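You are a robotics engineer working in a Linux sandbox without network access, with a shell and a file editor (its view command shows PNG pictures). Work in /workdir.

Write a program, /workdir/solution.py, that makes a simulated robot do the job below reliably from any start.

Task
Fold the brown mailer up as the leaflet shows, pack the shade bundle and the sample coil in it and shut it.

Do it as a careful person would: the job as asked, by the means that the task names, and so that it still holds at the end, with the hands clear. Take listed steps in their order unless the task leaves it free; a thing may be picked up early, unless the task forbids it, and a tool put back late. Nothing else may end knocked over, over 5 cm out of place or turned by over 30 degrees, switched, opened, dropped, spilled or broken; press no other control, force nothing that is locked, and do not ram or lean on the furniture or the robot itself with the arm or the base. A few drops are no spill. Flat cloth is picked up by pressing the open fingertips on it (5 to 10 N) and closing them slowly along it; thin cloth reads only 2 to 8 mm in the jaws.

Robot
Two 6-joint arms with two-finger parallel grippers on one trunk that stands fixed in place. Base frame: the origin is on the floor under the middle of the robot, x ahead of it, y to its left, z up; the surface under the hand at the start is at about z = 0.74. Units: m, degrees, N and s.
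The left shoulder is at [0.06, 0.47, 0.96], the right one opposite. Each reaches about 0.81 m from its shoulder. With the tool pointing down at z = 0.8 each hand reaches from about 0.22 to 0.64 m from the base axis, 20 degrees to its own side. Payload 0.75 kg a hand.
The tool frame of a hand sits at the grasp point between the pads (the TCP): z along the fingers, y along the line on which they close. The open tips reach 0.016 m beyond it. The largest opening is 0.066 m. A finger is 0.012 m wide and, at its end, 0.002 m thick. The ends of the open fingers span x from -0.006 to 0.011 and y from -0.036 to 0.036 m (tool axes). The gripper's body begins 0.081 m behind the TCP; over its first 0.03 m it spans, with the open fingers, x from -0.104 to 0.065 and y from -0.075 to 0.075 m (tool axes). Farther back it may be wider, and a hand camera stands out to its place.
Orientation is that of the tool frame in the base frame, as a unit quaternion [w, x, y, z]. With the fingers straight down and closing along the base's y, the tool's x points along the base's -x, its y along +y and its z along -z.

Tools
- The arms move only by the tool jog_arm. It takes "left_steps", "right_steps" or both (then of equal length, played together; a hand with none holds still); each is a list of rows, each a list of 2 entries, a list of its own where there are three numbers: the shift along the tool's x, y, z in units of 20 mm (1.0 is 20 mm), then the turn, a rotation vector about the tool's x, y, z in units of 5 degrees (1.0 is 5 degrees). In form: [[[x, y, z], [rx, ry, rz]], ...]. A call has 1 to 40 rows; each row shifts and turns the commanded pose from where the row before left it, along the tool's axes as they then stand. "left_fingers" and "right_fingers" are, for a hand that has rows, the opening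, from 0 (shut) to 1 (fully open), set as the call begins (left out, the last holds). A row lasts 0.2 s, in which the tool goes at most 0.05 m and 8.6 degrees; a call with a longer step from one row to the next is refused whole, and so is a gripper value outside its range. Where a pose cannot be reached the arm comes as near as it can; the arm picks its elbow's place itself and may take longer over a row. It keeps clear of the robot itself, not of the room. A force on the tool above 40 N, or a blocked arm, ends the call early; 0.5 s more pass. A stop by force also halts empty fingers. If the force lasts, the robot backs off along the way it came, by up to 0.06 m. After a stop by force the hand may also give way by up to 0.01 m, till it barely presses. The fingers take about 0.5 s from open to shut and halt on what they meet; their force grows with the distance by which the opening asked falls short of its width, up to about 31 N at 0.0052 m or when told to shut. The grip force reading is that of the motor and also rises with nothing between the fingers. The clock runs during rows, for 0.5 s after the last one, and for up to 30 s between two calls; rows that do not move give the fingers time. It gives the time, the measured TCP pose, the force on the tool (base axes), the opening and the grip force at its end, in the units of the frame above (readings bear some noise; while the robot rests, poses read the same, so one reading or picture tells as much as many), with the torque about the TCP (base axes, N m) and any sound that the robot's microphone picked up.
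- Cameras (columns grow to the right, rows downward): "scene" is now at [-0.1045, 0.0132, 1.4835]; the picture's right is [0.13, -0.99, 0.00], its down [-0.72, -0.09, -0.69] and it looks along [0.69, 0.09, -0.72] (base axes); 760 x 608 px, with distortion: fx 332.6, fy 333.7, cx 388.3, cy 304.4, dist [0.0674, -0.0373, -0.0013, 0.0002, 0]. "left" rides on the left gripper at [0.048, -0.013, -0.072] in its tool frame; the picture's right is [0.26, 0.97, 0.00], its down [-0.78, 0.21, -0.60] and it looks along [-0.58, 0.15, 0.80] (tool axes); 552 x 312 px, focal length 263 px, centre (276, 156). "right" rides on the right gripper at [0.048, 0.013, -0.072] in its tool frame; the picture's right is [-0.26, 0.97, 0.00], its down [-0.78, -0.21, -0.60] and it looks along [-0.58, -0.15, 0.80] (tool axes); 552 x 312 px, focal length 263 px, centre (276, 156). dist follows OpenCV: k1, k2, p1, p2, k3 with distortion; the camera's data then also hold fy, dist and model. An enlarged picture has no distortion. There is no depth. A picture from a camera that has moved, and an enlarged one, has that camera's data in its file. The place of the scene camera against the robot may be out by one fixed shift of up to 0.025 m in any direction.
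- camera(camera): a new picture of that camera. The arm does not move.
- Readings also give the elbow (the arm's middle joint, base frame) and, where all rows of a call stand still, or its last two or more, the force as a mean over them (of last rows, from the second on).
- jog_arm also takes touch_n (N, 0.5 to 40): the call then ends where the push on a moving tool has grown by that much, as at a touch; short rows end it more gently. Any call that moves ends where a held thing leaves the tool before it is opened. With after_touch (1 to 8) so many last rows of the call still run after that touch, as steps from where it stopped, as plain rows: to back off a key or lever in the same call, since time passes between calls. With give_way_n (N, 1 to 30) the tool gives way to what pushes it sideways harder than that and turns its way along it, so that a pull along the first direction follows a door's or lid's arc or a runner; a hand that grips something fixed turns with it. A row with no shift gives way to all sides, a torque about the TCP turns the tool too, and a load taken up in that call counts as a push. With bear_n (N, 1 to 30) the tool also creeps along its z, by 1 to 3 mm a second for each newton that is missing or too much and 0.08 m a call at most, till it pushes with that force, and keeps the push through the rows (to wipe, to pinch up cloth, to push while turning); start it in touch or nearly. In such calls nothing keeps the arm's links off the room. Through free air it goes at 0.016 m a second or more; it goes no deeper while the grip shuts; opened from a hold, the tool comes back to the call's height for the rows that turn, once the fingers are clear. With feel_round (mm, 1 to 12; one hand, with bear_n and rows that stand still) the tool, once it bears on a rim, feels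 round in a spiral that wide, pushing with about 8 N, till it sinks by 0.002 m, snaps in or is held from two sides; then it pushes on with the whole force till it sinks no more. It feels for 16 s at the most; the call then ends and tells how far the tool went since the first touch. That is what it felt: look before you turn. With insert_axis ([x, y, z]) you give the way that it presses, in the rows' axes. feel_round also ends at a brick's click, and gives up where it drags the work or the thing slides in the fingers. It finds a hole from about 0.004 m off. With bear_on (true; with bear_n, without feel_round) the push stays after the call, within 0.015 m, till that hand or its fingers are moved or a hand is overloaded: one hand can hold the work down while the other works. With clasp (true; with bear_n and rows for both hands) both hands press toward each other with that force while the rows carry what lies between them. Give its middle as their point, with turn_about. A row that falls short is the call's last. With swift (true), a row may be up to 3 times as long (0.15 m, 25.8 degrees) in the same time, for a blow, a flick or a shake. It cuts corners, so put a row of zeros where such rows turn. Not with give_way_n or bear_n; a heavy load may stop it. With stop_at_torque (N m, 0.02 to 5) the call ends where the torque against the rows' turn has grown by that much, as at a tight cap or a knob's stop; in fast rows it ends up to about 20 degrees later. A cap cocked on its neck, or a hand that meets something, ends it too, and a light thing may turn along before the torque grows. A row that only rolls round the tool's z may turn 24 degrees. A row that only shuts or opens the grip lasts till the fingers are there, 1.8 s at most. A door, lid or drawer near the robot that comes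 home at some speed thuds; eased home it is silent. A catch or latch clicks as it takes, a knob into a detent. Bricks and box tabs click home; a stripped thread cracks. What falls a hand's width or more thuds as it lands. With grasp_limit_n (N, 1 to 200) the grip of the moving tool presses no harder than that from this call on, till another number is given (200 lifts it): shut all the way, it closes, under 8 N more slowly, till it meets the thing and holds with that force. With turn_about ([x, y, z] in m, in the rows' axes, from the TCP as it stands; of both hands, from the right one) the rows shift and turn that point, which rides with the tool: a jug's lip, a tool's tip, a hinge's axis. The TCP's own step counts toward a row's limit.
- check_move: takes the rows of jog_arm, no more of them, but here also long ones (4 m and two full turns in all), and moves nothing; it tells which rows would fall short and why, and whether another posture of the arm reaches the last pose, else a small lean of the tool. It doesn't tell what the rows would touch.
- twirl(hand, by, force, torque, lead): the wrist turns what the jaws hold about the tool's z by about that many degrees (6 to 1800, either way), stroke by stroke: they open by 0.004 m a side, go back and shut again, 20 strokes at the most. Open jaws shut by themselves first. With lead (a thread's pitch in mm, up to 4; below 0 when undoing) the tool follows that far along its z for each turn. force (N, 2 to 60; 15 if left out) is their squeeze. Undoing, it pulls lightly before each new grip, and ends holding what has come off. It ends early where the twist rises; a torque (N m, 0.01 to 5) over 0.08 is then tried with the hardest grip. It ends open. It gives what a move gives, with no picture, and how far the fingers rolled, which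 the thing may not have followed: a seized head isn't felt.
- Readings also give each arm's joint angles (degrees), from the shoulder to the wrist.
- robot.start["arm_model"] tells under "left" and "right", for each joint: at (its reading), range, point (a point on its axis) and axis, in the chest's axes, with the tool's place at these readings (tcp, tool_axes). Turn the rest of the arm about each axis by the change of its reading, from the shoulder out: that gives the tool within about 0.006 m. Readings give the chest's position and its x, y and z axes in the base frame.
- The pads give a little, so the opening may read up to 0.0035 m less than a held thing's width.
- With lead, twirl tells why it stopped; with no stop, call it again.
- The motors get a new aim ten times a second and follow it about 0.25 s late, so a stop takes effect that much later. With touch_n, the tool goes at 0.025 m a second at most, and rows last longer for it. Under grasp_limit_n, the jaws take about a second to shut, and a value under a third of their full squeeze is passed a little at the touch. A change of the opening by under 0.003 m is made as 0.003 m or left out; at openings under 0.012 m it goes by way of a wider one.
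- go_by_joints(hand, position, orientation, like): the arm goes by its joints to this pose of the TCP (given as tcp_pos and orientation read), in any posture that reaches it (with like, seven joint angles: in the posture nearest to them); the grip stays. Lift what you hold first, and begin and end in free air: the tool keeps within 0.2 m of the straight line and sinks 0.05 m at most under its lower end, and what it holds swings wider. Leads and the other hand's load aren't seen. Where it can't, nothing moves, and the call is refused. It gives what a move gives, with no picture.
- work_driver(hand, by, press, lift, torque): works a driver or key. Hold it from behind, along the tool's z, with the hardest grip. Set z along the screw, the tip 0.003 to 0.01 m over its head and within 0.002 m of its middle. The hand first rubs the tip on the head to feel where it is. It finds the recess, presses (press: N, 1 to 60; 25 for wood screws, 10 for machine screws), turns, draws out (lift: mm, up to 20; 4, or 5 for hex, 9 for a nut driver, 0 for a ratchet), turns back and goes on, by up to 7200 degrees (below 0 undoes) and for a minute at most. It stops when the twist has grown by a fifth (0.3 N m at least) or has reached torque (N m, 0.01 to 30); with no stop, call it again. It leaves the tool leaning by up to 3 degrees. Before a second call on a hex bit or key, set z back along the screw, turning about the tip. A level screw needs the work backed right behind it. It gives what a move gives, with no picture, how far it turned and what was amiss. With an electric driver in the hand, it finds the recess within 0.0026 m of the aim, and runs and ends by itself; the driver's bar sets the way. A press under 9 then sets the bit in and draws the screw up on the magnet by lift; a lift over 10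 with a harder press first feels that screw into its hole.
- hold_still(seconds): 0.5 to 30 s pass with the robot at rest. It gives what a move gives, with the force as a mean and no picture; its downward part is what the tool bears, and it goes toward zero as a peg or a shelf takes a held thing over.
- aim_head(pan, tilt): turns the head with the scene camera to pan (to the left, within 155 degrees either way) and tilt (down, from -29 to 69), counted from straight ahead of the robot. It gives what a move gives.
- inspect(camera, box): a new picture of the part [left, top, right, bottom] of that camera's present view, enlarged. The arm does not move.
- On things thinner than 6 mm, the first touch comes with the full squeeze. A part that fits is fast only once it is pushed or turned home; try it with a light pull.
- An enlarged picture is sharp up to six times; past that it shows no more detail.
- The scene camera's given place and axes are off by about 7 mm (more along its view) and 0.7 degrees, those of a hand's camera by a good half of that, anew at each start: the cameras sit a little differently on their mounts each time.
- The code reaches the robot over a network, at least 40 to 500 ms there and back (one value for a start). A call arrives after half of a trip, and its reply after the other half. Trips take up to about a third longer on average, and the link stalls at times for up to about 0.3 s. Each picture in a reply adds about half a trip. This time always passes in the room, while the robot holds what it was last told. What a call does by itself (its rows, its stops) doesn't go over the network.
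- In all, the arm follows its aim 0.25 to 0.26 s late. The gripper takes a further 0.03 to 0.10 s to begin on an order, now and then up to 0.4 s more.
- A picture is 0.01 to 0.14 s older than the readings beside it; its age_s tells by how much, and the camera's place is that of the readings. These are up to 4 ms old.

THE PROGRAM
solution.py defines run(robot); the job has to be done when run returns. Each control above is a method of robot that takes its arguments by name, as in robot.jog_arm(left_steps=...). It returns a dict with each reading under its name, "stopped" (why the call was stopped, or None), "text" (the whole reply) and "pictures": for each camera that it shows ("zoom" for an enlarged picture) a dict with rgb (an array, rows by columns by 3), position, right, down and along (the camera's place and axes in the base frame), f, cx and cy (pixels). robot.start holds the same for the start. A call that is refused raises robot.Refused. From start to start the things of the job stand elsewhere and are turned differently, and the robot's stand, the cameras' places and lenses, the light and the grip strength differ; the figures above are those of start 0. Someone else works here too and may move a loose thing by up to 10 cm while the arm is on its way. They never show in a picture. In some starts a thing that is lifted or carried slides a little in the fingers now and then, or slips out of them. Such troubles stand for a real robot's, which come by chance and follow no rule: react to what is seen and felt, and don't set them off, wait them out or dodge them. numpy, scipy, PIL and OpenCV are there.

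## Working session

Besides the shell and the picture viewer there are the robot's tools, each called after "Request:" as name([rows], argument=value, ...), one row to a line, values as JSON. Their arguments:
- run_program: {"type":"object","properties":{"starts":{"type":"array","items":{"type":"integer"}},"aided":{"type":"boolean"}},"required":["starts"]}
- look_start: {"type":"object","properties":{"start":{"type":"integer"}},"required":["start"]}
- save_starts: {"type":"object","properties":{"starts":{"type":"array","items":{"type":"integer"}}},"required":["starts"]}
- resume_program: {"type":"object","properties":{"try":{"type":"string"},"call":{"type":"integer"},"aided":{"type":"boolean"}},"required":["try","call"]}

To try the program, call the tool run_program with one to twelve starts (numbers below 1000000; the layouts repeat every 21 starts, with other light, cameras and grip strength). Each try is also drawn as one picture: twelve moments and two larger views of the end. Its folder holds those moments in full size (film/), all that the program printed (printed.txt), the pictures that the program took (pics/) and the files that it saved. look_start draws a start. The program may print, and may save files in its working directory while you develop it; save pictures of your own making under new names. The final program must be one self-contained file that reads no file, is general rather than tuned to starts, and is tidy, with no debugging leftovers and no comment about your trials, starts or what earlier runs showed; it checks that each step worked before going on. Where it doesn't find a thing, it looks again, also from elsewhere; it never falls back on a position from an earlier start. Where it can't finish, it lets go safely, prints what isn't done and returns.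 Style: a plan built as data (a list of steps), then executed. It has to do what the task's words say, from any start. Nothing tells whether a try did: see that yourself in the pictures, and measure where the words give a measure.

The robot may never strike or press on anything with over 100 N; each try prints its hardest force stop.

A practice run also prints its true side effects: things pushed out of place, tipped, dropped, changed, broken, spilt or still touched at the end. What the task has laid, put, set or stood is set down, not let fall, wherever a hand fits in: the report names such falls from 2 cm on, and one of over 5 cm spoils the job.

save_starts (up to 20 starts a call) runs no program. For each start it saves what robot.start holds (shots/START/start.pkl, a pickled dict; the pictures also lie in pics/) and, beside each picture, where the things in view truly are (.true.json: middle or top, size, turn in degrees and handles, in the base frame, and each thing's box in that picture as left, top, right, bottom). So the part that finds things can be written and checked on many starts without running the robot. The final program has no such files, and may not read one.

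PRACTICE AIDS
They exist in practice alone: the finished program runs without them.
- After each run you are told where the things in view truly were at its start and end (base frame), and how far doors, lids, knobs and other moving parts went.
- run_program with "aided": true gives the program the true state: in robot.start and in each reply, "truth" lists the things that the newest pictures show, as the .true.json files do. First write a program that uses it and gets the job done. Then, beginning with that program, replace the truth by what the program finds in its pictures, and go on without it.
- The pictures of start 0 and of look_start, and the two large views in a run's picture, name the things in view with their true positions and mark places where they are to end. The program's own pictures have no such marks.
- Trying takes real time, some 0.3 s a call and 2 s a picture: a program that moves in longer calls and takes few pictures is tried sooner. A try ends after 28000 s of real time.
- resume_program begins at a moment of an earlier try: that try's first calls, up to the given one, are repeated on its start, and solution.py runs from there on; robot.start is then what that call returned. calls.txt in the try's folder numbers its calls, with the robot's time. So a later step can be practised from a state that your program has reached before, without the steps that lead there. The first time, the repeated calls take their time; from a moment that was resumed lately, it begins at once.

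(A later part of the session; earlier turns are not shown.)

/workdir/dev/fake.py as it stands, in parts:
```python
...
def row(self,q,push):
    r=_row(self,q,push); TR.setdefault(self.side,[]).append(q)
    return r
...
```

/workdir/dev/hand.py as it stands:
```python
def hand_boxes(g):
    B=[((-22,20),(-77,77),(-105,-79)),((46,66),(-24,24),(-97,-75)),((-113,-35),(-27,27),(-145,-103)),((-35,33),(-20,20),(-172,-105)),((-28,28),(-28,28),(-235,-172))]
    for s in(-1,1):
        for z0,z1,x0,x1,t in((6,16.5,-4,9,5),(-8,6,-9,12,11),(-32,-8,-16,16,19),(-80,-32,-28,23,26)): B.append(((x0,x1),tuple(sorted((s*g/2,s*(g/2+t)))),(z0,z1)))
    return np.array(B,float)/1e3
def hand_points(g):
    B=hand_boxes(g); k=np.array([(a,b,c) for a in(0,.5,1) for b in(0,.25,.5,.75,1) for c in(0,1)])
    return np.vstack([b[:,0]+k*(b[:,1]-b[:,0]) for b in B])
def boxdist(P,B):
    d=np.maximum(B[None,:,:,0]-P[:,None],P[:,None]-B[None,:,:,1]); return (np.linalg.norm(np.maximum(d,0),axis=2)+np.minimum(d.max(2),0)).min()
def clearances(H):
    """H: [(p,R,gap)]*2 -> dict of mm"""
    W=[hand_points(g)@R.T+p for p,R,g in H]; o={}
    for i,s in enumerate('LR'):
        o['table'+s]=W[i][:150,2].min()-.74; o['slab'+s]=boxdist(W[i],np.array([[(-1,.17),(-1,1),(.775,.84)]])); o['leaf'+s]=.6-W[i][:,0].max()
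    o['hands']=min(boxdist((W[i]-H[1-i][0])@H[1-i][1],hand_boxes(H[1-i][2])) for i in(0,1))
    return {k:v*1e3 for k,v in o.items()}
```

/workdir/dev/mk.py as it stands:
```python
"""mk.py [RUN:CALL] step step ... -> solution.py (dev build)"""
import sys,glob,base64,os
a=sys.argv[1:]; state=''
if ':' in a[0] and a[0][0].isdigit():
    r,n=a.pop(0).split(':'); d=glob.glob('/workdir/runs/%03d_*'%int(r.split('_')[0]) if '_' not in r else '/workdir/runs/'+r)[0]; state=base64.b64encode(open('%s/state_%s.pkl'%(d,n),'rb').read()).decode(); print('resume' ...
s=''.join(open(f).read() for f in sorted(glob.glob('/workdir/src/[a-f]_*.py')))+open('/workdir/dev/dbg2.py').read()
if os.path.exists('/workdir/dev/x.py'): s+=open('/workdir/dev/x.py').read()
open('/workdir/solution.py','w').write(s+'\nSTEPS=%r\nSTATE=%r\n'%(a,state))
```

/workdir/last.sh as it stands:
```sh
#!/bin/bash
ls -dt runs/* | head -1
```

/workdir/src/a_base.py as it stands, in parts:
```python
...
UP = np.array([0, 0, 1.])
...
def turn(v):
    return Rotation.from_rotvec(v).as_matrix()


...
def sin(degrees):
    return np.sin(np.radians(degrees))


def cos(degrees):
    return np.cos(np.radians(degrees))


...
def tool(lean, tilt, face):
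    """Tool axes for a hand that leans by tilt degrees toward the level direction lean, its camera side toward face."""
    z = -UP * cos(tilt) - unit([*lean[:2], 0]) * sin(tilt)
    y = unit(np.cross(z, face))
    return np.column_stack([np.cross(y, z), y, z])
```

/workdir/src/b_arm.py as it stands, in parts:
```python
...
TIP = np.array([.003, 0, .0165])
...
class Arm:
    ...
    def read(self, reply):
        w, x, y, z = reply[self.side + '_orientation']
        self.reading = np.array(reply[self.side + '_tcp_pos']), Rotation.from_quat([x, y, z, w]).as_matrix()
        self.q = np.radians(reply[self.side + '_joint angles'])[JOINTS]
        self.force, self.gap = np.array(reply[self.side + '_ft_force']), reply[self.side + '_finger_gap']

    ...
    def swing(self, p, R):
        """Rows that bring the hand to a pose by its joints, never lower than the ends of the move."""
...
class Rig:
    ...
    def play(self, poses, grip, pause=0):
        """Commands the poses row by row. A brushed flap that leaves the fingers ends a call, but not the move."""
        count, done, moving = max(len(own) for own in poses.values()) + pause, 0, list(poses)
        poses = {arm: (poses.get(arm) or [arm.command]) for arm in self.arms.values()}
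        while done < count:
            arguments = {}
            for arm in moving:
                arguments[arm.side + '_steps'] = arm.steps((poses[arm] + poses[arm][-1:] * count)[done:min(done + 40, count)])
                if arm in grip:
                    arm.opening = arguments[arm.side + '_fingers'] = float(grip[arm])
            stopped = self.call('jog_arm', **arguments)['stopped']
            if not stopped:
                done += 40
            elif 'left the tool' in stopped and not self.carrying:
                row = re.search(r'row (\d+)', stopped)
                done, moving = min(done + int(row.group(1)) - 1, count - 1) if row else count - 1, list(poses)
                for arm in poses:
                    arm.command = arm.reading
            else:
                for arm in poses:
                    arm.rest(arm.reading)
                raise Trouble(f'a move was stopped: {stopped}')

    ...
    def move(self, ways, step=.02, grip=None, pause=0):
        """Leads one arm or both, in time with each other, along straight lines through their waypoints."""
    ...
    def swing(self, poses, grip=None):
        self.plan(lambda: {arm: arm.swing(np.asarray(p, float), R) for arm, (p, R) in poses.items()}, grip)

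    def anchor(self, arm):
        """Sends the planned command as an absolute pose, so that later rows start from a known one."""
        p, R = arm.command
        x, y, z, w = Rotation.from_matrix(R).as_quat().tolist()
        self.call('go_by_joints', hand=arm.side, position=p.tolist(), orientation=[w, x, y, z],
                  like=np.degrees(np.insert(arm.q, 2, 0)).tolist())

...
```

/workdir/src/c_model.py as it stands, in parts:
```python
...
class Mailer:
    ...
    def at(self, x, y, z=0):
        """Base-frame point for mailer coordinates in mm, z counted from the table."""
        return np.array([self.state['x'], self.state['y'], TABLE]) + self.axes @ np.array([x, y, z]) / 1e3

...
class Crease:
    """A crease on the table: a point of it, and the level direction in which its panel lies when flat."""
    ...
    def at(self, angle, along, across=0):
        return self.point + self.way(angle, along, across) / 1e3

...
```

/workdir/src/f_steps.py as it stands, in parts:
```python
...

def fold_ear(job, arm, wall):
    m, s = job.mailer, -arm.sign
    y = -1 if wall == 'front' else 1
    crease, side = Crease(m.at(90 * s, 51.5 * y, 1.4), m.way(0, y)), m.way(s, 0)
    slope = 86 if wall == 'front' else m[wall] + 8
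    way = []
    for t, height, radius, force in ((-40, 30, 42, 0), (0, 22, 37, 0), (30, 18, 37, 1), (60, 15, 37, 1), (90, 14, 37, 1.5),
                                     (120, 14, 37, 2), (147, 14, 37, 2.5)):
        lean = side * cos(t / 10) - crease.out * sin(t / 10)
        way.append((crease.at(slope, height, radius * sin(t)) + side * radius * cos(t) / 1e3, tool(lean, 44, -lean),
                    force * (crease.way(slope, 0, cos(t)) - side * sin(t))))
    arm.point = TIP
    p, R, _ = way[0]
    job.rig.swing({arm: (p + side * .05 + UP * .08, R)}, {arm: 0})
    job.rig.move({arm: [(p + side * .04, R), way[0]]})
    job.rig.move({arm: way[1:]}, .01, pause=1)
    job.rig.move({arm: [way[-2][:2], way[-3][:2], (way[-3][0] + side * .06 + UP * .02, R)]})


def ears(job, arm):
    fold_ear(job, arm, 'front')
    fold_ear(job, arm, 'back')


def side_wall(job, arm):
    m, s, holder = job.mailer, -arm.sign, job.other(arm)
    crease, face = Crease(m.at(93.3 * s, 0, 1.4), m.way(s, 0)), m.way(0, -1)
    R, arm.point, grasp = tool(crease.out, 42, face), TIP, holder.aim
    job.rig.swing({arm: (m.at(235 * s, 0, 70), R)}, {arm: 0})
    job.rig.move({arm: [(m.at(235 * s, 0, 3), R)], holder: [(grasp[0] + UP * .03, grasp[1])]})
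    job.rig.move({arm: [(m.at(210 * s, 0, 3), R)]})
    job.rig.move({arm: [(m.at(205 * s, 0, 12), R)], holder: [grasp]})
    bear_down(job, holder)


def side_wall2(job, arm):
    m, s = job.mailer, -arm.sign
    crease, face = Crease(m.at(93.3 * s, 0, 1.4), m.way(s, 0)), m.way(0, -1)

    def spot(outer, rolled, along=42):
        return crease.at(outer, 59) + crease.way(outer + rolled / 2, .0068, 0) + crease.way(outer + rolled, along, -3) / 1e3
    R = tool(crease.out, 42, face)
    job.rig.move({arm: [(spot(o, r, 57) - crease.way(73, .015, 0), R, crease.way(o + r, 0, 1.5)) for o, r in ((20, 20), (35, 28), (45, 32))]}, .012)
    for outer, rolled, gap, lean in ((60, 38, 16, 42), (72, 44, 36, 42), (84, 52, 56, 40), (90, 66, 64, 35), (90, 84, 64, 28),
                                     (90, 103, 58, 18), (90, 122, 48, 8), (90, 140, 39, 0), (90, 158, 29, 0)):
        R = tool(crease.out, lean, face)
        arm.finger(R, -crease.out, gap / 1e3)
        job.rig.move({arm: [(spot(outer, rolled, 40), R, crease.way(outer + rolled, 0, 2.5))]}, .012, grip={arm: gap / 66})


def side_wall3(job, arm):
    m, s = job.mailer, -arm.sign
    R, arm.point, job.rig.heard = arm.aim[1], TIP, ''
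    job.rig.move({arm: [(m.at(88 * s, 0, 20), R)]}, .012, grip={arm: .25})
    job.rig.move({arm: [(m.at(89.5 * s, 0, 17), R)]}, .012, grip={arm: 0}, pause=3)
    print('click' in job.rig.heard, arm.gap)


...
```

Request:
resume_program(try="runs/035_start2", call=55, aided=true)

```text
start 2: the program ran to its end; ended at 309 s after 32 calls; force stops 0; side effects: none; picture: runs/053_start2/film.png
truly, at the start (base frame, m): brown mailer middle [0.341, -0.035, 0.741], turned -90.0 degrees; shade bundle middle [0.622, -0.321, 0.748], turned -50.0 degrees; brown mailer inside top [0.345, -0.035, 0.743], turned -90.0 degrees; sample coil middle [0.448, 0.323, 0.749], turned 30.0 degrees; brown mailer right inner wall middle [0.342, -0.223, 0.741], turned to -0.0 degrees (shut 90.0, open 0.0); brown mailer right wall top middle [0.342, -0.191, 0.741], turned to -0.0 degrees (shut 90.0, open 0.0); brown mailer right outer wall middle [0.342, -0.158, 0.741], turned to -0.0 degrees (shut 90.0, open 0.0); brown mailer right back ear middle [0.421, -0.147, 0.741], turned to 0.0 degrees (shut 90.0, open 0.0); brown mailer left wall top middle [0.341, 0.121, 0.741], turned to -0.0 degrees (shut 90.0, open 0.0); brown mailer right front ear middle [0.262, -0.147, 0.741], turned to -0.0 degrees (shut 90.0, open 0.0); brown mailer left inner wall middle [0.341, 0.153, 0.741], turned to -0.0 degrees (shut 90.0, open 0.0); brown mailer left outer wall middle [0.341, 0.088, 0.741], turned to -0.0 degrees (shut 90.0, open 0.0); brown mailer left front ear middle [0.262, 0.077, 0.741], turned to -0.0 degrees (shut 90.0, open 0.0); brown mailer left back ear middle [0.421, 0.078, 0.741], turned to 0.0 degrees (shut 90.0, open 0.0); brown mailer right lid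 wing middle [0.502, -0.138, 0.741], turned to 0.0 degrees (shut 90.0, open 0.0); brown mailer back wall middle [0.423, -0.035, 0.741], turned to -0.0 degrees (shut 90.0, open 0.0)
truly, at the end (base frame, m): brown mailer middle [0.355, -0.046, 0.741], turned -4.0 degrees; shade bundle middle [0.622, -0.321, 0.748], turned -50.0 degrees; brown mailer inside top [0.355, -0.042, 0.743], turned -4.0 degrees; sample coil middle [0.448, 0.323, 0.749], turned 30.0 degrees; brown mailer tuck flap middle [0.365, 0.083, 0.9], turned to 1.2 degrees (shut 90.0, open 0.0); brown mailer front wall middle [0.35, -0.107, 0.769], turned to 70.3 degrees (shut 90.0, open 0.0); brown mailer left front ear middle [0.238, -0.099, 0.768], turned to -0.8 degrees (shut 90.0, open 0.0); brown mailer left lid wing middle [0.258, 0.045, 0.84], turned to 0.1 degrees (shut 90.0, open 0.0); brown mailer right front ear middle [0.463, -0.116, 0.768], turned to -0.8 degrees (shut 90.0, open 0.0); brown mailer lid middle [0.361, 0.037, 0.84], turned to -37.5 degrees (shut 90.0, open 0.0); brown mailer right lid wing middle [0.465, 0.029, 0.84], turned to 0.1 degrees (shut 90.0, open 0.0); brown mailer left back ear middle [0.252, 0.027, 0.769], turned to -35.9 degrees (shut 90.0, open 0.0); brown mailer back wall middle [0.359, 0.006, 0.771], turned to 89.3 degrees (shut 90.0, open 0.0); brown mailer left outer wall middle [0.232, -0.037, 0.742], turned to 0.1 degrees (shut 90.0, open 0.0); brown mailer right outer wall middle [0.478, -0.055, 0.742], turned to 0.0 degrees (shut 90.0, open 0.0); brown mailer right wall top middle [0.51, -0.058, 0.742], turned to 0.1 degrees (shut 90.0, open 0.0)
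truly, parts that move: brown mailer right inner wall turns from 90 (shut) to 0 (open) degrees: -0 at the start, -0 to -0 on the way, -0 at the end; brown mailer right wall top turns from 90 (shut) to 0 (open) degrees: -0 at the start, -0 to 0.1 on the way, 0.1 at the end; brown mailer right outer wall turns from 90 (shut) to 0 (open) degrees: -0 at the start, -0 to 0.1 on the way, 0 at the end; brown mailer right back ear turns from 90 (shut) to 0 (open) degrees: 0 at the start, -64 to 0.1 on the way, -35.9 at the end; brown mailer left wall top turns from 90 (shut) to 0 (open) degrees: -0 at the start, -0 to -0 on the way, -0 at the end; brown mailer right front ear turns from 90 (shut) to 0 (open) degrees: -0 at the start, -14.4 to 0.1 on the way, -0.8 at the end; brown mailer left inner wall turns from 90 (shut) to 0 (open) degrees: -0 at the start, -0 to -0 on the way, -0 at the end; brown mailer left outer wall turns from 90 (shut) to 0 (open) degrees: -0 at the start, -0 to 0.2 on the way, 0.1 at the end
```

```bash
cd /workdir; cat $(./last.sh)/log.txt
```

```text
== raise_front
[56] l [-27 25 103] e[-2 0 0] F[-3 4 3] M(356,-44,-4.3) 
[57] l [-27 24 6] e[-1 -3 3] F[ 2 3 19] M(357,-46,-4.3) 
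[58] r [ -27 -121 39] e[-1 -2 -1] F[-2 -3 0] M(357,-46,-4.3) 
[59] r [ -27 -108 -1] e[-1 -1 -1] F[ -4 -18 6] M(357,-46,-4.3) 
[60] r [-28 -98 34] e[-1 -4 -3] F[ -5 -21 6] M(357,-45,-4.0) F=37
[61] r [ -25 -114 52] e[ 2 -1 -1] F[ 3 5 -1] M(357,-45,-4.0) F=14
True
[62] r [ -27 -106 1] e[ 0 -4 -2] F[-5 -9 4] M(357,-45,-4.0) F=12
[63] r [-30 -15 32] e[-4 0 0] F[-2 -9 8] M(357,-45,-3.7) F=140 Lfe=-10 Rfe=-10
[65] r [-26 -73 43] e[ 1 -1 0] F[ 3 3 -2] M(357,-45,-3.7) F=84
[66] r [-26 -96 101] e[ 1 -1 -1] F[ 4 3 -3] M(357,-45,-3.7) F=84
[67] l [-27 60 126] e[-2 0 -1] F[ 0 -1 -4] M(357,-45,-4.0) F=84
   saved 67
== raise_back
[68] r [ -2 8 102] e[-1 -1 -1] F[-3 -5 0] M(357,-45,-4.0) F=84
[69] r [ 0 -15 4] e[1 0 1] F[ 4 0 17] M(357,-46,-4.0) F=71
[70] l [ -1 277 39] e[-1 0 -1] F[ 0 -1 2] M(357,-46,-4.0) F=71
[71] l [ -2 261 0] e[-3 -4 0] F[-3 12 8] M(357,-46,-4.0) F=71
[72] l [ -3 254 32] e[-1 1 -2] F[-5 16 4] M(357,-47,-4.3) F=71 Lid=3 T=28
[73] l [ -1 274 49] e[ 0 1 -1] F[ 4 -4 -2] M(357,-47,-4.3) F=71 T=9
True
[74] l [ -3 275 2] e[-2 0 0] F[-4 3 6] M(357,-47,-4.3) F=71 T=9
[75] l [ -2 242 51] e[-1 3 -4] F[ 0 3 -4] M(357,-47,-4.3) F=71 B=8 Lid=7 T=13
[76] l [ -2 231 56] e[-3 -7 2] F[ 2 -6 2] M(356,-46,-4.0) F=71 B=6 Lid=8 T=28
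[77] l [ -2 172 152] e[-3 -1 -1] F[ 5 -4 -2] M(355,-45,-4.3) F=70 B=48 Lid=4 T=6
[78] l [ 1 207 188] e[ 0 1 -2] F[ 5 -4 -1] M(355,-45,-4.3) F=70 B=42 T=1
   saved 78
== raise_back2
[79] l [ 1 252 170] e[0 1 0] F[ 4 -1 -1] M(355,-45,-4.3) F=70 B=42 T=1
[80] l [ -1 137 11] e[-2 1 -1] F[-3 2 2] M(355,-45,-4.3) F=70 B=48 T=1
[81] l [-10 12 29] e[-11 -2 2] F[-8 19 22] M(355,-46,-4.3) F=70 B=148 Lid=-60 T=1 Lbe=-28 Rbe=-28
[83] l [ 1 77 41] e[ 0 2 -2] F[ 4 -4 -4] M(355,-46,-4.3) F=70 B=97 Lid=-38 T=1 Lbe=-36 Rbe=-36
[84] l [ 0 259 148] e[-1 2 -2] F[ 0 0 -4] M(355,-46,-4.3) F=70 B=90 Lid=-38 T=1 Lbe=-36 Rbe=-36
[85] r [ 1 -35 135] e[ 0 -1 -2] F[-1 0 -4] M(355,-46,-4.3) F=70 B=89 Lid=-38 T=1 Lbe=-36 Rbe=-36
   saved 85
== park
   saved 86
== look
[87] look M(355,-46,-4.3) F=70 B=89 Lid=-38 T=1 Lbe=-36 Rbe=-36
   saved 87
```

```bash
cd /workdir
python3 - <<'E'
s=open('src/f_steps.py').read()
i=s.index("def fold_ear"); j=s.index("def ears(")
s=s[:i]+'''def fold_ear(job, arm, wall):
    m, s = job.mailer, -arm.sign
    y, start = -1 if wall == 'front' else 1, m[f'{arm.side} {wall} ear']
    crease, side = Crease(m.at(90 * s, 51.5 * y, 1.4), m.way(0, y)), m.way(s, 0)
    slope, way = 86 if wall == 'front' else 89, []
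    for t in [start - 35, *np.linspace(start, 152, 7)]:
        height, radius, tilt = np.interp(t, (-40, 0, 60), (28, 22, 15)), 37 if t >= start else 43, np.interp(t, (-40, 30), (50, 44))
        lean = side * cos(t / 10) - crease.out * sin(t / 10)
        way.append((crease.at(slope, height, radius * sin(t)) + side * radius * cos(t) / 1e3, tool(lean, tilt, -lean),
                    np.clip(t / 60, 0, 2.5) * (crease.way(slope, 0, cos(t)) - side * sin(t))))
    arm.point = TIP
    p, R, _ = way[0]
    job.rig.swing({arm: (p + side * .06 + UP * .06, R)}, {arm: 0})
    job.rig.move({arm: [(p + side * .05, R), way[0]]})
    job.rig.move({arm: way[1:]}, .01, pause=15)
    job.rig.move({arm: [w[:2] for w in way[-2:-5:-1]] + [(way[-4][0] + side * .06 + UP * .02, way[-4][1])]})


'''+s[j:]
open('src/f_steps.py','w').write(s)
E
python3 dev/mk.py begin calibrate 'assume(job,x=.37,y=0,yaw=-90,front=88,back=89,lid=-38,left_back_ear=-36,right_back_ear=-36)' 'hold_box(job,job.right)' 'fold_ear(job,job.left,"front")' 'fold_ear(job,job.left,"back")' 'assume(job,left_back_ear=85,left_front_ear=85)' 'let_go(job,job.right)' 'job.park(job.right)' 'hold_box(job,job.left)' 'ears(job,job.right)' 'assume(job,right_back_ear=85,right_front_ear=85)' 'side_wall(job,job.right)' 'side_wall2(job,job.right)' 'side_wall3(job,job.right)'; python3 dev/fake.py 2 c | cut -c1-250 | grep -v saved | tail -26; grep "==" runs/048_start2/log.txt runs/047_start2/log.txt | cut -d: -f2 | tr '\n' ' '
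```

```text
    
== hold_box(job,job.right)
    J5r=25@35 ~F_r=-2@34 ~Rfe_r=5@33
== fold_ear(job,job.left,"front")
    J5r=25@36 tableL=16@37 ~F_l=2@38 ~F_r=-1@36 ~Lfe_l=-3@38 ~Lw_l=2@38 ~Rfe_r=5@36
== fold_ear(job,job.left,"back")
    J5l=23@42 J5r=25@40 lim2l=23@41 tableL=17@41 ~B_l=0@42 ~F_r=-1@40 ~Lbe_l=-3@42 ~Lid_l=3@42 ~Lw_l=-3@42 ~Rfe_r=5@40
== assume(job,left_back_ear=85,left_front_ear=85)
    
== let_go(job,job.right)
    J5r=25@44
== job.park(job.right)
    
== hold_box(job,job.left)
    J5l=25@51 ~F_l=-2@50 ~Lfe_l=5@49
== ears(job,job.right)
    J5l=25@52 J5r=23@58 lim2r=23@57 tableR=16@53 ~B_r=0@58 ~F_l=-1@52 ~F_r=2@54 ~Lfe_l=5@52 ~Lid_r=3@58 ~Rbe_r=-3@58 ~Rfe_r=-3@54 ~Rw_r=-3@58
== assume(job,right_back_ear=85,right_front_ear=85)
    
== side_wall(job,job.right)
    J5l=24@64 tableR=22@62 ~F_l=-2@64 ~Lfe_l=5@60 ~Ri_r=-0@62
== side_wall2(job,job.right)
    J5l=24@65 ~F_l=-2@65 ~Lfe_l=5@65 ~Lid_r=8@74 ~Rbe_r=3@73 ~Rfe_r=2@73 ~T_r=4@74
== side_wall3(job,job.right)
False 0.0
    J5l=24@75 ~F_l=-2@75 ~Lfe_l=5@75 ~Lid_r=-1@76 ~Rbe_r=-5@76 ~Rfe_r=-3@76 ~Rw_r=5@76 ~T_r=-1@76
== hold_box(job,job.right) == look == ears(job,job.left) == let_go(job,job.right) == park == look == hold_box(job,job.left) == look == ears(job,job.right) == look == side_wall(job,job.right) == side_wall2(job,job.right) == side_wall3(job,job.right) == look == side_wall4(job,job.right) == look == raise_back == raise_back2 == park == look == face_robot == park == look == hold_box(job,job.right) == look == fold_ear(job,job.left,"front") == fold_ear(job,job.left,"back") == look 
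```

```bash
cd /workdir; python3 - <<'E'
s=open('src/f_steps.py').read()
s=s.replace("tool(lean, tilt, -lean),\n","tool(lean, tilt, m.way(0, np.clip(t / 200, 0, .6) if y > 0 else 0) - lean),\n")
s=s.replace("crease, face = Crease(m.at(93.3 * s, 0, 1.4), m.way(s, 0)), m.way(0, -1)","crease, face = Crease(m.at(93.3 * s, 0, 1.4), m.way(s, 0)), m.way(0, 1)")
open('src/f_steps.py','w').write(s)
E
python3 dev/mk.py begin calibrate 'assume(job,x=.37,y=0,yaw=-90,front=88,back=89,lid=-33,left_back_ear=-36,right_back_ear=-36)' 'hold_box(job,job.right)' 'fold_ear(job,job.left,"front")' 'fold_ear(job,job.left,"back")' 'assume(job,left_back_ear=85,left_front_ear=85)' 'let_go(job,job.right)' 'job.park(job.right)' 'hold_box(job,job.left)' 'ears(job,job.right)' 'assume(job,right_back_ear=85,right_front_ear=85)' 'side_wall(job,job.right)' 'side_wall2(job,job.right)' 'side_wall3(job,job.right)'; python3 dev/fake.py 2 c | cut -c1-250 | grep -v saved | tail -26
```

```text
== assume(job,left_back_ear=85,left_front_ear=85)
    
== let_go(job,job.right)
    J5r=25@44
== job.park(job.right)
    
== hold_box(job,job.left)
    J5l=25@51 ~F_l=-2@50 ~Lfe_l=5@49
== ears(job,job.right)
    J5l=25@52 J5r=23@58 lim2r=23@57 tableR=16@53 ~B_r=2@58 ~F_l=-1@52 ~F_r=2@54 ~Lfe_l=5@52 ~Lid_r=10@58 ~Rbe_r=-3@58 ~Rfe_r=-3@54 ~Rw_r=1@54 ~base_r=10@59
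== assume(job,right_back_ear=85,right_front_ear=85)
    
== side_wall(job,job.right)
    J5l=24@64 tableR=22@62 ~F_l=-2@64 ~Lfe_l=5@60 ~Ri_r=-0@62
== side_wall2(job,job.right)
Traceback (most recent call last):
  File "solution.py", line 900, in run
  File "<string>", line 1, in <module>
  File "solution.py", line 817, in side_wall2
  File "solution.py", line 871, in move
  File "solution.py", line 263, in move
  File "solution.py", line 246, in plan
  File "solution.py", line 261, in make
  File "solution.py", line 178, in line
Trouble: the right arm cannot follow its path
```

```bash
cd /workdir; python3 - <<'E'
s=open('src/f_steps.py').read()
s=s.replace("crease, face = Crease(m.at(93.3 * s, 0, 1.4), m.way(s, 0)), m.way(0, 1)","crease, face = Crease(m.at(93.3 * s, -3, 1.4), m.way(s, 0)), m.way(0, -1)")
s=s.replace("        R = tool(crease.out, lean, face)\n        arm.finger","        R = turn(np.cross(UP, face) * np.radians(10 - lean / 4.2)) @ tool(crease.out, lean, face)\n        arm.finger")
s=s.replace("m.at(88 * s, 0, 20)","m.at(88 * s, -3, 22)").replace("m.at(89.5 * s, 0, 17)","m.at(89.5 * s, -3, 19)")
s=s.replace("lean = side * cos(t / 10) - crease.out * sin(t / 10)","lean = side * cos(t / 10) - m.way(0, max(y, -.5)) * sin(t / 10)")
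open('src/f_steps.py','w').write(s)
E
python3 dev/mk.py begin calibrate 'assume(job,x=.37,y=0,yaw=-90,front=88,back=89,lid=-30,left_back_ear=-36,right_back_ear=-36)' 'hold_box(job,job.right)' 'fold_ear(job,job.left,"front")' 'fold_ear(job,job.left,"back")' 'assume(job,left_back_ear=85,left_front_ear=85)' 'let_go(job,job.right)' 'job.park(job.right)' 'hold_box(job,job.left)' 'ears(job,job.right)' 'assume(job,right_back_ear=85,right_front_ear=85)' 'side_wall(job,job.right)' 'side_wall2(job,job.right)' 'side_wall3(job,job.right)'; python3 dev/fake.py 2 c | cut -c1-250 | grep -v saved | tail -21
python3 dev/mk.py 53:87 face_robot park look 'hold_box(job,job.right)' look 'ears(job,job.left)!' 'let_go(job,job.right)' park look 'hold_box(job,job.left)' look 'ears(job,job.right)!' look 'side_wall(job,job.right)!' 'side_wall2(job,job.right)!' 'side_wall3(job,job.right)!' look 'side_wall4(job,job.right)!' look
```

```text
== fold_ear(job,job.left,"back")
    J5l=23@42 J5r=25@40 lim2l=23@41 tableL=17@41 ~B_l=2@42 ~F_r=-1@40 ~Lbe_l=-3@42 ~Lid_l=10@42 ~Lw_l=4@42 ~Rfe_r=5@40 ~base_l=10@43
== assume(job,left_back_ear=85,left_front_ear=85)
    
== let_go(job,job.right)
    J5r=25@44
== job.park(job.right)
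    
== hold_box(job,job.left)
    J5l=25@51 ~F_l=-2@50 ~Lfe_l=5@49
== ears(job,job.right)
    J5l=25@52 J5r=23@58 lim2r=23@57 tableR=16@53 ~B_r=2@58 ~F_l=-1@52 ~F_r=-0@54 ~Lfe_l=5@52 ~Lid_r=10@58 ~Rbe_r=-3@58 ~Rfe_r=-3@54 ~Rw_r=4@58 ~base_r=10@59
== assume(job,right_back_ear=85,right_front_ear=85)
    
== side_wall(job,job.right)
    J5l=24@64 tableR=22@62 ~F_l=-2@64 ~Lfe_l=5@60 ~Ri_r=-0@62
== side_wall2(job,job.right)
    J5l=24@65 ~F_l=-2@65 ~Lfe_l=5@65 ~Rbe_r=3@73 ~Rfe_r=2@73
== side_wall3(job,job.right)
False 0.0
    J5l=24@75 ~F_l=-2@75 ~Lfe_l=5@75 ~Rbe_r=-1@76 ~Rfe_r=-5@76
resume runs/053_start2 87
```

Request:
resume_program(try="runs/053_start2", call=87, aided=true)

```text
start 2: the program ran to its end; ended at 458 s after 64 calls; force stops 0; side effects: mailer front is still touched; picture: runs/054_start2/film.png
truly, at the start (base frame, m): brown mailer middle [0.341, -0.035, 0.741], turned -90.0 degrees; shade bundle middle [0.622, -0.321, 0.748], turned -50.0 degrees; brown mailer inside top [0.345, -0.035, 0.743], turned -90.0 degrees; sample coil middle [0.448, 0.323, 0.749], turned 30.0 degrees; brown mailer right inner wall middle [0.342, -0.223, 0.741], turned to -0.0 degrees (shut 90.0, open 0.0); brown mailer right wall top middle [0.342, -0.191, 0.741], turned to -0.0 degrees (shut 90.0, open 0.0); brown mailer right outer wall middle [0.342, -0.158, 0.741], turned to -0.0 degrees (shut 90.0, open 0.0); brown mailer right back ear middle [0.421, -0.147, 0.741], turned to 0.0 degrees (shut 90.0, open 0.0); brown mailer left wall top middle [0.341, 0.121, 0.741], turned to -0.0 degrees (shut 90.0, open 0.0); brown mailer right front ear middle [0.262, -0.147, 0.741], turned to -0.0 degrees (shut 90.0, open 0.0); brown mailer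 left inner wall middle [0.341, 0.153, 0.741], turned to -0.0 degrees (shut 90.0, open 0.0); brown mailer left outer wall middle [0.341, 0.088, 0.741], turned to -0.0 degrees (shut 90.0, open 0.0); brown mailer left front ear middle [0.262, 0.077, 0.741], turned to -0.0 degrees (shut 90.0, open 0.0); brown mailer left back ear middle [0.421, 0.078, 0.741], turned to 0.0 degrees (shut 90.0, open 0.0); brown mailer right lid wing middle [0.502, -0.138, 0.741], turned to 0.0 degrees (shut 90.0, open 0.0); brown mailer back wall middle [0.423, -0.035, 0.741], turned to -0.0 degrees (shut 90.0, open 0.0)
truly, at the end (base frame, m): brown mailer middle [0.358, -0.002, 0.741], turned -89.0 degrees; brown mailer inside top [0.362, -0.002, 0.743], turned -89.0 degrees; sample coil middle [0.448, 0.323, 0.749], turned 30.0 degrees; brown mailer front wall middle [0.306, -0.002, 0.771], turned to 89.2 degrees (shut 90.0, open 0.0); brown mailer left back ear middle [0.391, 0.087, 0.773], turned to 94.0 degrees (shut 90.0, open 0.0); brown mailer left outer wall middle [0.357, 0.121, 0.742], turned to 0.7 degrees (shut 90.0, open 0.0); brown mailer right inner wall middle [0.36, -0.106, 0.807], turned to 61.4 degrees (shut 90.0, open 0.0); brown mailer right wall top middle [0.36, -0.132, 0.791], turned to 40.6 degrees (shut 90.0, open 0.0); brown mailer back wall middle [0.415, -0.001, 0.771], turned to 79.9 degrees (shut 90.0, open 0.0); brown mailer left wall top middle [0.356, 0.154, 0.742], turned to -0.0 degrees (shut 90.0, open 0.0); brown mailer right lid wing middle [0.459, -0.104, 0.833], turned to 0.1 degrees (shut 90.0, open 0.0); brown mailer right front ear middle [0.33, -0.093, 0.77], turned to 88.0 degrees (shut 90.0, open 0.0); brown mailer right outer wall middle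 [0.36, -0.114, 0.765], turned to 50.9 degrees (shut 90.0, open 0.0); brown mailer left inner wall middle [0.356, 0.186, 0.743], turned to -0.0 degrees (shut 90.0, open 0.0); brown mailer lid middle [0.457, 0.0, 0.833], turned to -38.1 degrees (shut 90.0, open 0.0); brown mailer left lid wing middle [0.456, 0.103, 0.833], turned to 0.1 degrees (shut 90.0, open 0.0)
truly, parts that move: brown mailer right inner wall turns from 90 (shut) to 0 (open) degrees: -0 at the start, -0 to 111.4 on the way, 61.4 at the end; brown mailer right wall top turns from 90 (shut) to 0 (open) degrees: -0 at the start, -0 to 76.9 on the way, 40.6 at the end; brown mailer right outer wall turns from 90 (shut) to 0 (open) degrees: -0 at the start, -0 to 90.5 on the way, 50.9 at the end; brown mailer right back ear turns from 90 (shut) to 0 (open) degrees: 0 at the start, -64 to 163 on the way, 88.2 at the end; brown mailer left wall top turns from 90 (shut) to 0 (open) degrees: -0 at the start, -0 to -0 on the way, -0 at the end; brown mailer right front ear turns from 90 (shut) to 0 (open) degrees: -0 at the start, -14.4 to 154.4 on the way, 88 at the end; brown mailer left inner wall turns from 90 (shut) to 0 (open) degrees: -0 at the start, -0 to -0 on the way, -0 at the end; brown mailer left outer wall turns from 90 (shut) to 0 (open) degrees: -0 at the start, -0 to 1 on the way, 0.7 at the end
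```

```bash
cd /workdir; cat $(./last.sh)/log.txt | grep -v saved
```

```text
== face_robot
== park
== look
[96] look M(371,-1,-89.4) F=84 B=86 Lid=-38 T=1 Lbe=-36 Rbe=-36
== hold_box(job,job.right)
== look
[102] look M(372,-2,-89.7) F=89 B=84 Lid=-38 T=1 Lbe=-36 Rbe=-36
== ears(job,job.left)
[103] l [-186 -79 86] e[-1 -1 -1] F[0 1 1] M(372,-2,-89.7) F=89 B=84 Lid=-38 T=1 Lbe=-36 Rbe=-36
[104] l [-126 -79 26] e[-1 -2 -1] F[-3 -2 2] M(371,-2,-89.7) F=89 B=84 Lid=-38 T=1 Lbe=-36 Rbe=-36
[105] l [-60 -31 15] e[-2 0 -2] F[-4 -1 3] M(369,-2,-88.8) F=89 B=84 Lid=-38 T=1 Lfe=153 Lbe=-36 Rbe=-36
[106] l [-161 -11 37] e[-2 0 -2] F[ 3 4 -5] M(369,-2,-88.8) F=89 B=84 Lid=-38 T=1 Lfe=87 Lbe=-36 Rbe=-36
[107] l [-164 98 88] e[-1 0 -1] F[-1 -6 2] M(369,-2,-88.8) F=89 B=84 Lid=-38 T=1 Lfe=87 Lbe=-36 Rbe=-36
[108] l [-103 95 28] e[ 0 -2 -1] F[-2 -6 2] M(369,-2,-88.8) F=89 B=84 Lid=-38 T=1 Lfe=87 Lbe=-36 Rbe=-36
[109] l [-59 39 16] e[-2 1 -1] F[-4 -3 2] M(369,-2,-89.1) F=89 B=79 Lid=-38 T=1 Lfe=87 Lbe=166 Rbe=-36
[110] l [-170 27 35] e[-1 0 -2] F[ 2 3 -4] M(368,-2,-88.8) F=89 B=79 Lid=-38 T=1 Lfe=79 Lbe=94 Rbe=-35
== let_go(job,job.right)
== park
== look
[114] look M(368,-2,-88.8) F=85 B=79 Lid=-38 T=1 Lfe=79 Lbe=94 Rbe=-35
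== hold_box(job,job.left)
== look
[120] look M(367,-1,-88.8) F=89 B=79 Lid=-38 T=1 Lfe=79 Lbe=94 Rbe=-35
== ears(job,job.right)
[121] r [185 -78 87] e[0 1 0] F[0 1 2] M(367,-1,-88.8) F=88 B=79 Lid=-38 T=1 Lfe=79 Lbe=94 Rbe=-35
[122] r [125 -79 27] e[ 0 -1 0] F[ 3 -2 2] M(367,-1,-88.8) F=88 B=79 Lid=-38 T=1 Lfe=79 Lbe=94 Rbe=-35
[123] r [ 59 -33 17] e[ 1 0 -1] F[ 5 -1 2] M(365,-1,-89.4) F=88 B=79 Lid=-38 T=1 Lfe=79 Lbe=94 Rfe=154 Rbe=-35
[124] r [160 -12 38] e[ 1 1 -1] F[-2 2 -4] M(365,-1,-89.4) F=88 B=79 Lid=-38 T=1 Lfe=79 Lbe=94 Rfe=88 Rbe=-35
[125] r [165 97 88] e[ 1 0 -1] F[ 2 -6 2] M(365,-1,-89.4) F=88 B=79 Lid=-38 T=1 Lfe=79 Lbe=94 Rfe=88 Rbe=-35
[126] r [103 94 28] e[ 0 -2 -1] F[ 2 -5 3] M(365,-1,-89.4) F=88 B=79 Lid=-38 T=1 Lfe=79 Lbe=94 Rfe=88 Rbe=-35
[127] r [59 39 17] e[2 2 1] F[ 2 -3 3] M(365,-1,-89.4) F=88 B=78 Lid=-38 T=1 Lfe=79 Lbe=94 Rfe=88 Rbe=163
[128] r [170 27 37] e[1 1 0] F[-3 4 -4] M(364,-1,-89.7) F=88 B=78 Lid=-38 T=1 Lfe=79 Lbe=94 Rfe=83 Rbe=92
== look
[129] look M(364,-1,-89.7) F=88 B=78 Lid=-38 T=1 Lfe=79 Lbe=94 Rfe=83 Rbe=92
== side_wall(job,job.right)
[130] r [236 -1 69] e[ 1 -1 -1] F[-1 4 -4] M(364,-1,-89.7) F=88 B=78 Lid=-38 T=1 Lfe=79 Lbe=94 Rfe=83 Rbe=92
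[131] l [-43 -51 66] e[-3 -1 -2] F[-1 0 -3] r [238 -7 4] e[ 2 -1 1] F[ 1 -3 3] M(365,0,-88.5 t16) F=74 B=78 Lid=-38 T=1 Lfe=79 Lbe=94 Rfe=83 Rbe=92
[132] r [214 -6 3] e[3 0 0] F[ 2 -3 2] M(365,0,-88.5 t16) F=74 B=78 Lid=-38 T=1 Lfe=79 Lbe=94 Rfe=83 Rbe=92
[133] l [-44 -53 38] e[-5 2 0] F[-3 -1 5] r [212 -5 11] e[ 5 2 -1] F[ 3 -1 -3] M(369,1,-89.1 t1) F=89 B=78 Lid=-38 T=1 Lfe=79 Lbe=94 Lo=1 Rfe=83 Rbe=92 Ro=6 Rt=4 Ri=4
[134] l [-43 -54 37] e[-5 3 -1] F[1 4 9] M(369,2,-88.8) F=88 B=78 Lid=-38 T=1 Lfe=79 Lbe=94 Rfe=83 Rbe=92 Ro=8 Rt=4 Ri=4
== side_wall2(job,job.right)
[135] r [153 -8 90] e[0 0 0] F[ 1 -1 -2] M(368,2,-89.4) F=88 B=78 Lid=-38 T=1 Lfe=79 Lbe=94 Rfe=84 Rbe=92 Ro=49 Rt=10 Ri=10
[136] r [123 -10 100] e[-1 -2 1] F[ 3 -4 2] M(368,2,-89.4) F=88 B=78 Lid=-38 T=1 Lfe=79 Lbe=94 Rfe=87 Rbe=92 Ro=69 Rt=8 Ri=7
[137] r [ 98 -11 101] e[-1 -3 0] F[ 4 -4 1] M(368,2,-89.1) F=88 B=78 Lid=-38 T=1 Lfe=79 Lbe=94 Rfe=89 Rbe=92 Ro=84 Rt=6 Ri=6
[138] r [74 -9 96] e[ 0 -1 0] F[ 4 -4 3] M(368,2,-89.1) F=88 B=78 Lid=-38 T=1 Lfe=79 Lbe=94 Rfe=90 Rbe=92 Ro=90 Rt=19 Ri=13
[139] r [57 -9 85] e[ 0 -1 0] F[ 4 -3 3] M(368,2,-89.1) F=88 B=78 Lid=-38 T=1 Lfe=79 Lbe=94 Rfe=90 Rbe=92 Ro=90 Rt=46 Ri=13
[140] r [52 -9 73] e[ 0 -1 0] F[ 3 -3 4] M(368,2,-89.1) F=88 B=78 Lid=-38 T=1 Lfe=79 Lbe=94 Rfe=90 Rbe=93 Ro=90 Rt=63 Ri=14
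[141] r [53 -8 58] e[ 1 -1 0] F[ 4 -3 3] M(368,2,-89.1) F=88 B=78 Lid=-38 T=1 Lfe=79 Lbe=94 Rfe=89 Rbe=94 Ro=89 Rt=77 Ri=23
[142] r [56 -8 46] e[1 0 1] F[ 4 -3 4] M(368,2,-89.1) F=88 B=79 Lid=-38 T=1 Lfe=79 Lbe=94 Rfe=89 Rbe=95 Ro=89 Rt=75 Ri=46
[143] r [63 -6 36] e[1 0 2] F[ 3 -3 3] M(367,2,-89.1) F=88 B=79 Lid=-38 T=1 Lfe=79 Lbe=94 Rfe=89 Rbe=89 Ro=88 Rt=74 Ri=66
[144] r [71 -6 28] e[-1 1 3] F[-3 1 4] M(367,2,-89.1) F=88 B=79 Lid=-38 T=1 Lfe=79 Lbe=94 Rfe=89 Rbe=89 Ro=88 Rt=73 Ri=84
== side_wall3(job,job.right)
  [145] stopped in row 1 (right hand): the held thing left the tool; the commanded pose is now the measured one
[145] r [87 -6 24] e[-3 -1 2] F[-1 0 2] M(365,1,-89.1) F=89 B=79 Lid=-38 T=1 Lfe=79 Lbe=94 Rfe=89 Rbe=89 Ro=89 Rt=69 Ri=101
[146] l [-43 -54 37] e[-2 -4 -1] F[2 3 2] r [87 -7 25] e[-1 -3 3] F[-1 -1 -6] M(363,-1,-88.2) F=89 B=79 Lid=-38 T=1 Lfe=79 Lbe=94 Rfe=89 Rbe=89 Ro=89 Rt=68 Ri=103
[147] r [89 -7 26] e[-1 0 7] F[ 5 -4 1] M(364,0,-87.2 t1) F=89 B=80 Lid=-38 T=1 Lfe=79 Lbe=94 Rfe=90 Rbe=90 Ro=90 Rt=69 Ri=111
False 0.0084
== look
[148] look M(364,0,-87.2 t1) F=89 B=80 Lid=-38 T=1 Lfe=79 Lbe=94 Rfe=90 Rbe=90 Ro=90 Rt=69 Ri=111
== side_wall4(job,job.right)
[149] r [87 -1 26] e[-3 1 7] F[ 1 -2 1] M(361,-1,-88.8) F=89 B=80 Lid=-38 T=1 Lfe=79 Lbe=94 Rfe=89 Rbe=89 Ro=89 Rt=59 Ri=98
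[150] r [ 87 -5 149] e[-2 2 10] F[ 1 0 -2] M(358,-2,-89.1) F=89 B=80 Lid=-38 T=1 Lfe=79 Lbe=94 Rfe=88 Rbe=88 Ro=51 Rt=41 Ri=61
== look
[151] look M(358,-2,-89.1) F=89 B=80 Lid=-38 T=1 Lfe=79 Lbe=94 Rfe=88 Rbe=88 Ro=51 Rt=41 Ri=61
```

```bash
cd /workdir; python3 - <<'E'
s=open('src/b_arm.py').read()
old=s[s.index("                row = re.search"):s.index("            else:\n                for arm in poses:\n                    arm.rest")]
new='''                row = re.search(r'row (\\d+)', stopped)
                done = min(done + int(row.group(1)), count - 1) if row else count - 1
                for arm, own in poses.items():
                    arm.command = own[min(max(done - 1, 0), len(own) - 1)]
                    self.anchor(arm)
'''
s=s.replace(old,new)
open('src/b_arm.py','w').write(s)
s=open('src/f_steps.py').read()
s=s.replace('''def ears(job, arm):''','''def right_back(job, arm):
    """Nudges the back wall upright from behind."""
    m, s = job.mailer, -arm.sign
    R = tool(m.way(s, 0), 50, m.way(-s, 0))
    job.rig.move({arm: [(m.at(160 * s, 78, 28), R), (m.at(76 * s, 72, 26), R), (m.at(76 * s, 58, 26), R),
                        (m.at(76 * s, 53, 26), R, m.way(0, -5))]}, .015, pause=3)
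    job.rig.move({arm: [(m.at(76 * s, 70, 26), R), (m.at(160 * s, 76, 28), R), (m.at(190 * s, 50, 70), R)]})


def ears(job, arm):''')
open('src/f_steps.py','w').write(s)
E
python3 dev/mk.py begin calibrate 'assume(job,x=.37,y=0,yaw=-90,front=88,back=85,lid=-33,left_back_ear=-36,right_back_ear=-36)' 'hold_box(job,job.left)' 'ears(job,job.right)' 'assume(job,right_back_ear=85,right_front_ear=85)' 'right_back(job,job.right)'; python3 dev/fake.py 2 c | cut -c1-250 | grep -v saved | tail -3
python3 dev/mk.py 54:129 'right_back(job,job.right)!' 'side_wall(job,job.right)!' 'side_wall2(job,job.right)!' 'side_wall3(job,job.right)!' look 'side_wall4(job,job.right)!' look
```

```text
    
== right_back(job,job.right)
    J5l=25@44 tableR=14@44 ~B_r=-4@45 ~F_l=-1@44 ~Lfe_l=5@44 ~Rbe_r=-5@44 ~Rw_r=-7@44
resume runs/054_start2 129
```

Request:
resume_program(try="runs/054_start2", call=129, aided=true)

```text
start 2: the program ran to its end; ended at 463 s after 23 calls; force stops 0; side effects: mailer front is still touched; picture: runs/055_start2/film.png
truly, at the start (base frame, m): brown mailer middle [0.341, -0.035, 0.741], turned -90.0 degrees; shade bundle middle [0.622, -0.321, 0.748], turned -50.0 degrees; brown mailer inside top [0.345, -0.035, 0.743], turned -90.0 degrees; sample coil middle [0.448, 0.323, 0.749], turned 30.0 degrees; brown mailer right inner wall middle [0.342, -0.223, 0.741], turned to -0.0 degrees (shut 90.0, open 0.0); brown mailer right wall top middle [0.342, -0.191, 0.741], turned to -0.0 degrees (shut 90.0, open 0.0); brown mailer right outer wall middle [0.342, -0.158, 0.741], turned to -0.0 degrees (shut 90.0, open 0.0); brown mailer right back ear middle [0.421, -0.147, 0.741], turned to 0.0 degrees (shut 90.0, open 0.0);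 brown mailer left wall top middle [0.341, 0.121, 0.741], turned to -0.0 degrees (shut 90.0, open 0.0); brown mailer right front ear middle [0.262, -0.147, 0.741], turned to -0.0 degrees (shut 90.0, open 0.0); brown mailer left inner wall middle [0.341, 0.153, 0.741], turned to -0.0 degrees (shut 90.0, open 0.0); brown mailer left outer wall middle [0.341, 0.088, 0.741], turned to -0.0 degrees (shut 90.0, open 0.0); brown mailer left front ear middle [0.262, 0.077, 0.741], turned to -0.0 degrees (shut 90.0, open 0.0); brown mailer left back ear middle [0.421, 0.078, 0.741], turned to 0.0 degrees (shut 90.0, open 0.0); brown mailer right lid wing middle [0.502, -0.138, 0.741], turned to 0.0 degrees (shut 90.0, open 0.0); brown mailer back wall middle [0.423, -0.035, 0.741], turned to -0.0 degrees (shut 90.0, open 0.0)
truly, at the end (base frame, m): brown mailer middle [0.363, -0.001, 0.741], turned -89.0 degrees; shade bundle middle [0.622, -0.321, 0.748], turned -50.0 degrees; brown mailer inside top [0.367, -0.001, 0.743], turned -89.0 degrees; sample coil middle [0.448, 0.323, 0.749], turned 30.0 degrees; brown mailer front wall middle [0.311, -0.001, 0.771], turned to 88.4 degrees (shut 90.0, open 0.0); brown mailer right inner wall middle [0.364, -0.107, 0.811], turned to 38.5 degrees (shut 90.0, open 0.0); brown mailer left back ear middle [0.393, 0.088, 0.771], turned to 94.0 degrees (shut 90.0, open 0.0); brown mailer left outer wall middle [0.362, 0.122, 0.742], turned to 0.8 degrees (shut 90.0, open 0.0); brown mailer right wall top middle [0.364, -0.131, 0.79], turned to 54.0 degrees (shut 90.0, open 0.0); brown mailer right lid wing middle [0.453, -0.104, 0.838], turned to 1.3 degrees (shut 90.0, open 0.0); brown mailer back wall middle [0.417, 0.0, 0.771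], turned to 85.8 degrees (shut 90.0, open 0.0); brown mailer left wall top middle [0.362, 0.155, 0.742], turned to -0.0 degrees (shut 90.0, open 0.0); brown mailer right front ear middle [0.334, -0.092, 0.77], turned to 88.0 degrees (shut 90.0, open 0.0); brown mailer right back ear middle [0.395, -0.091, 0.771], turned to 88.2 degrees (shut 90.0, open 0.0); brown mailer right outer wall middle [0.364, -0.113, 0.764], turned to 50.4 degrees (shut 90.0, open 0.0); brown mailer lid middle [0.452, 0.0, 0.837], turned to -37.9 degrees (shut 90.0, open 0.0)
truly, parts that move: brown mailer right inner wall turns from 90 (shut) to 0 (open) degrees: -0 at the start, -0 to 73.5 on the way, 38.5 at the end; brown mailer right wall top turns from 90 (shut) to 0 (open) degrees: -0 at the start, -0 to 97.8 on the way, 54 at the end; brown mailer right outer wall turns from 90 (shut) to 0 (open) degrees: -0 at the start, -0 to 90.5 on the way, 50.4 at the end; brown mailer right back ear turns from 90 (shut) to 0 (open) degrees: 0 at the start, 0 to 100.8 on the way, 88.2 at the end; brown mailer left wall top turns from 90 (shut) to 0 (open) degrees: -0 at the start, -0 to -0 on the way, -0 at the end; brown mailer right front ear turns from 90 (shut) to 0 (open) degrees: -0 at the start, -0.8 to 154.4 on the way, 88 at the end; brown mailer left inner wall turns from 90 (shut) to 0 (open) degrees: -0 at the start, -0 to -0 on the way, -0 at the end; brown mailer left outer wall turns from 90 (shut) to 0 (open) degrees: -0 at the start, -0 to 0.9 on the way, 0.8 at the end
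```

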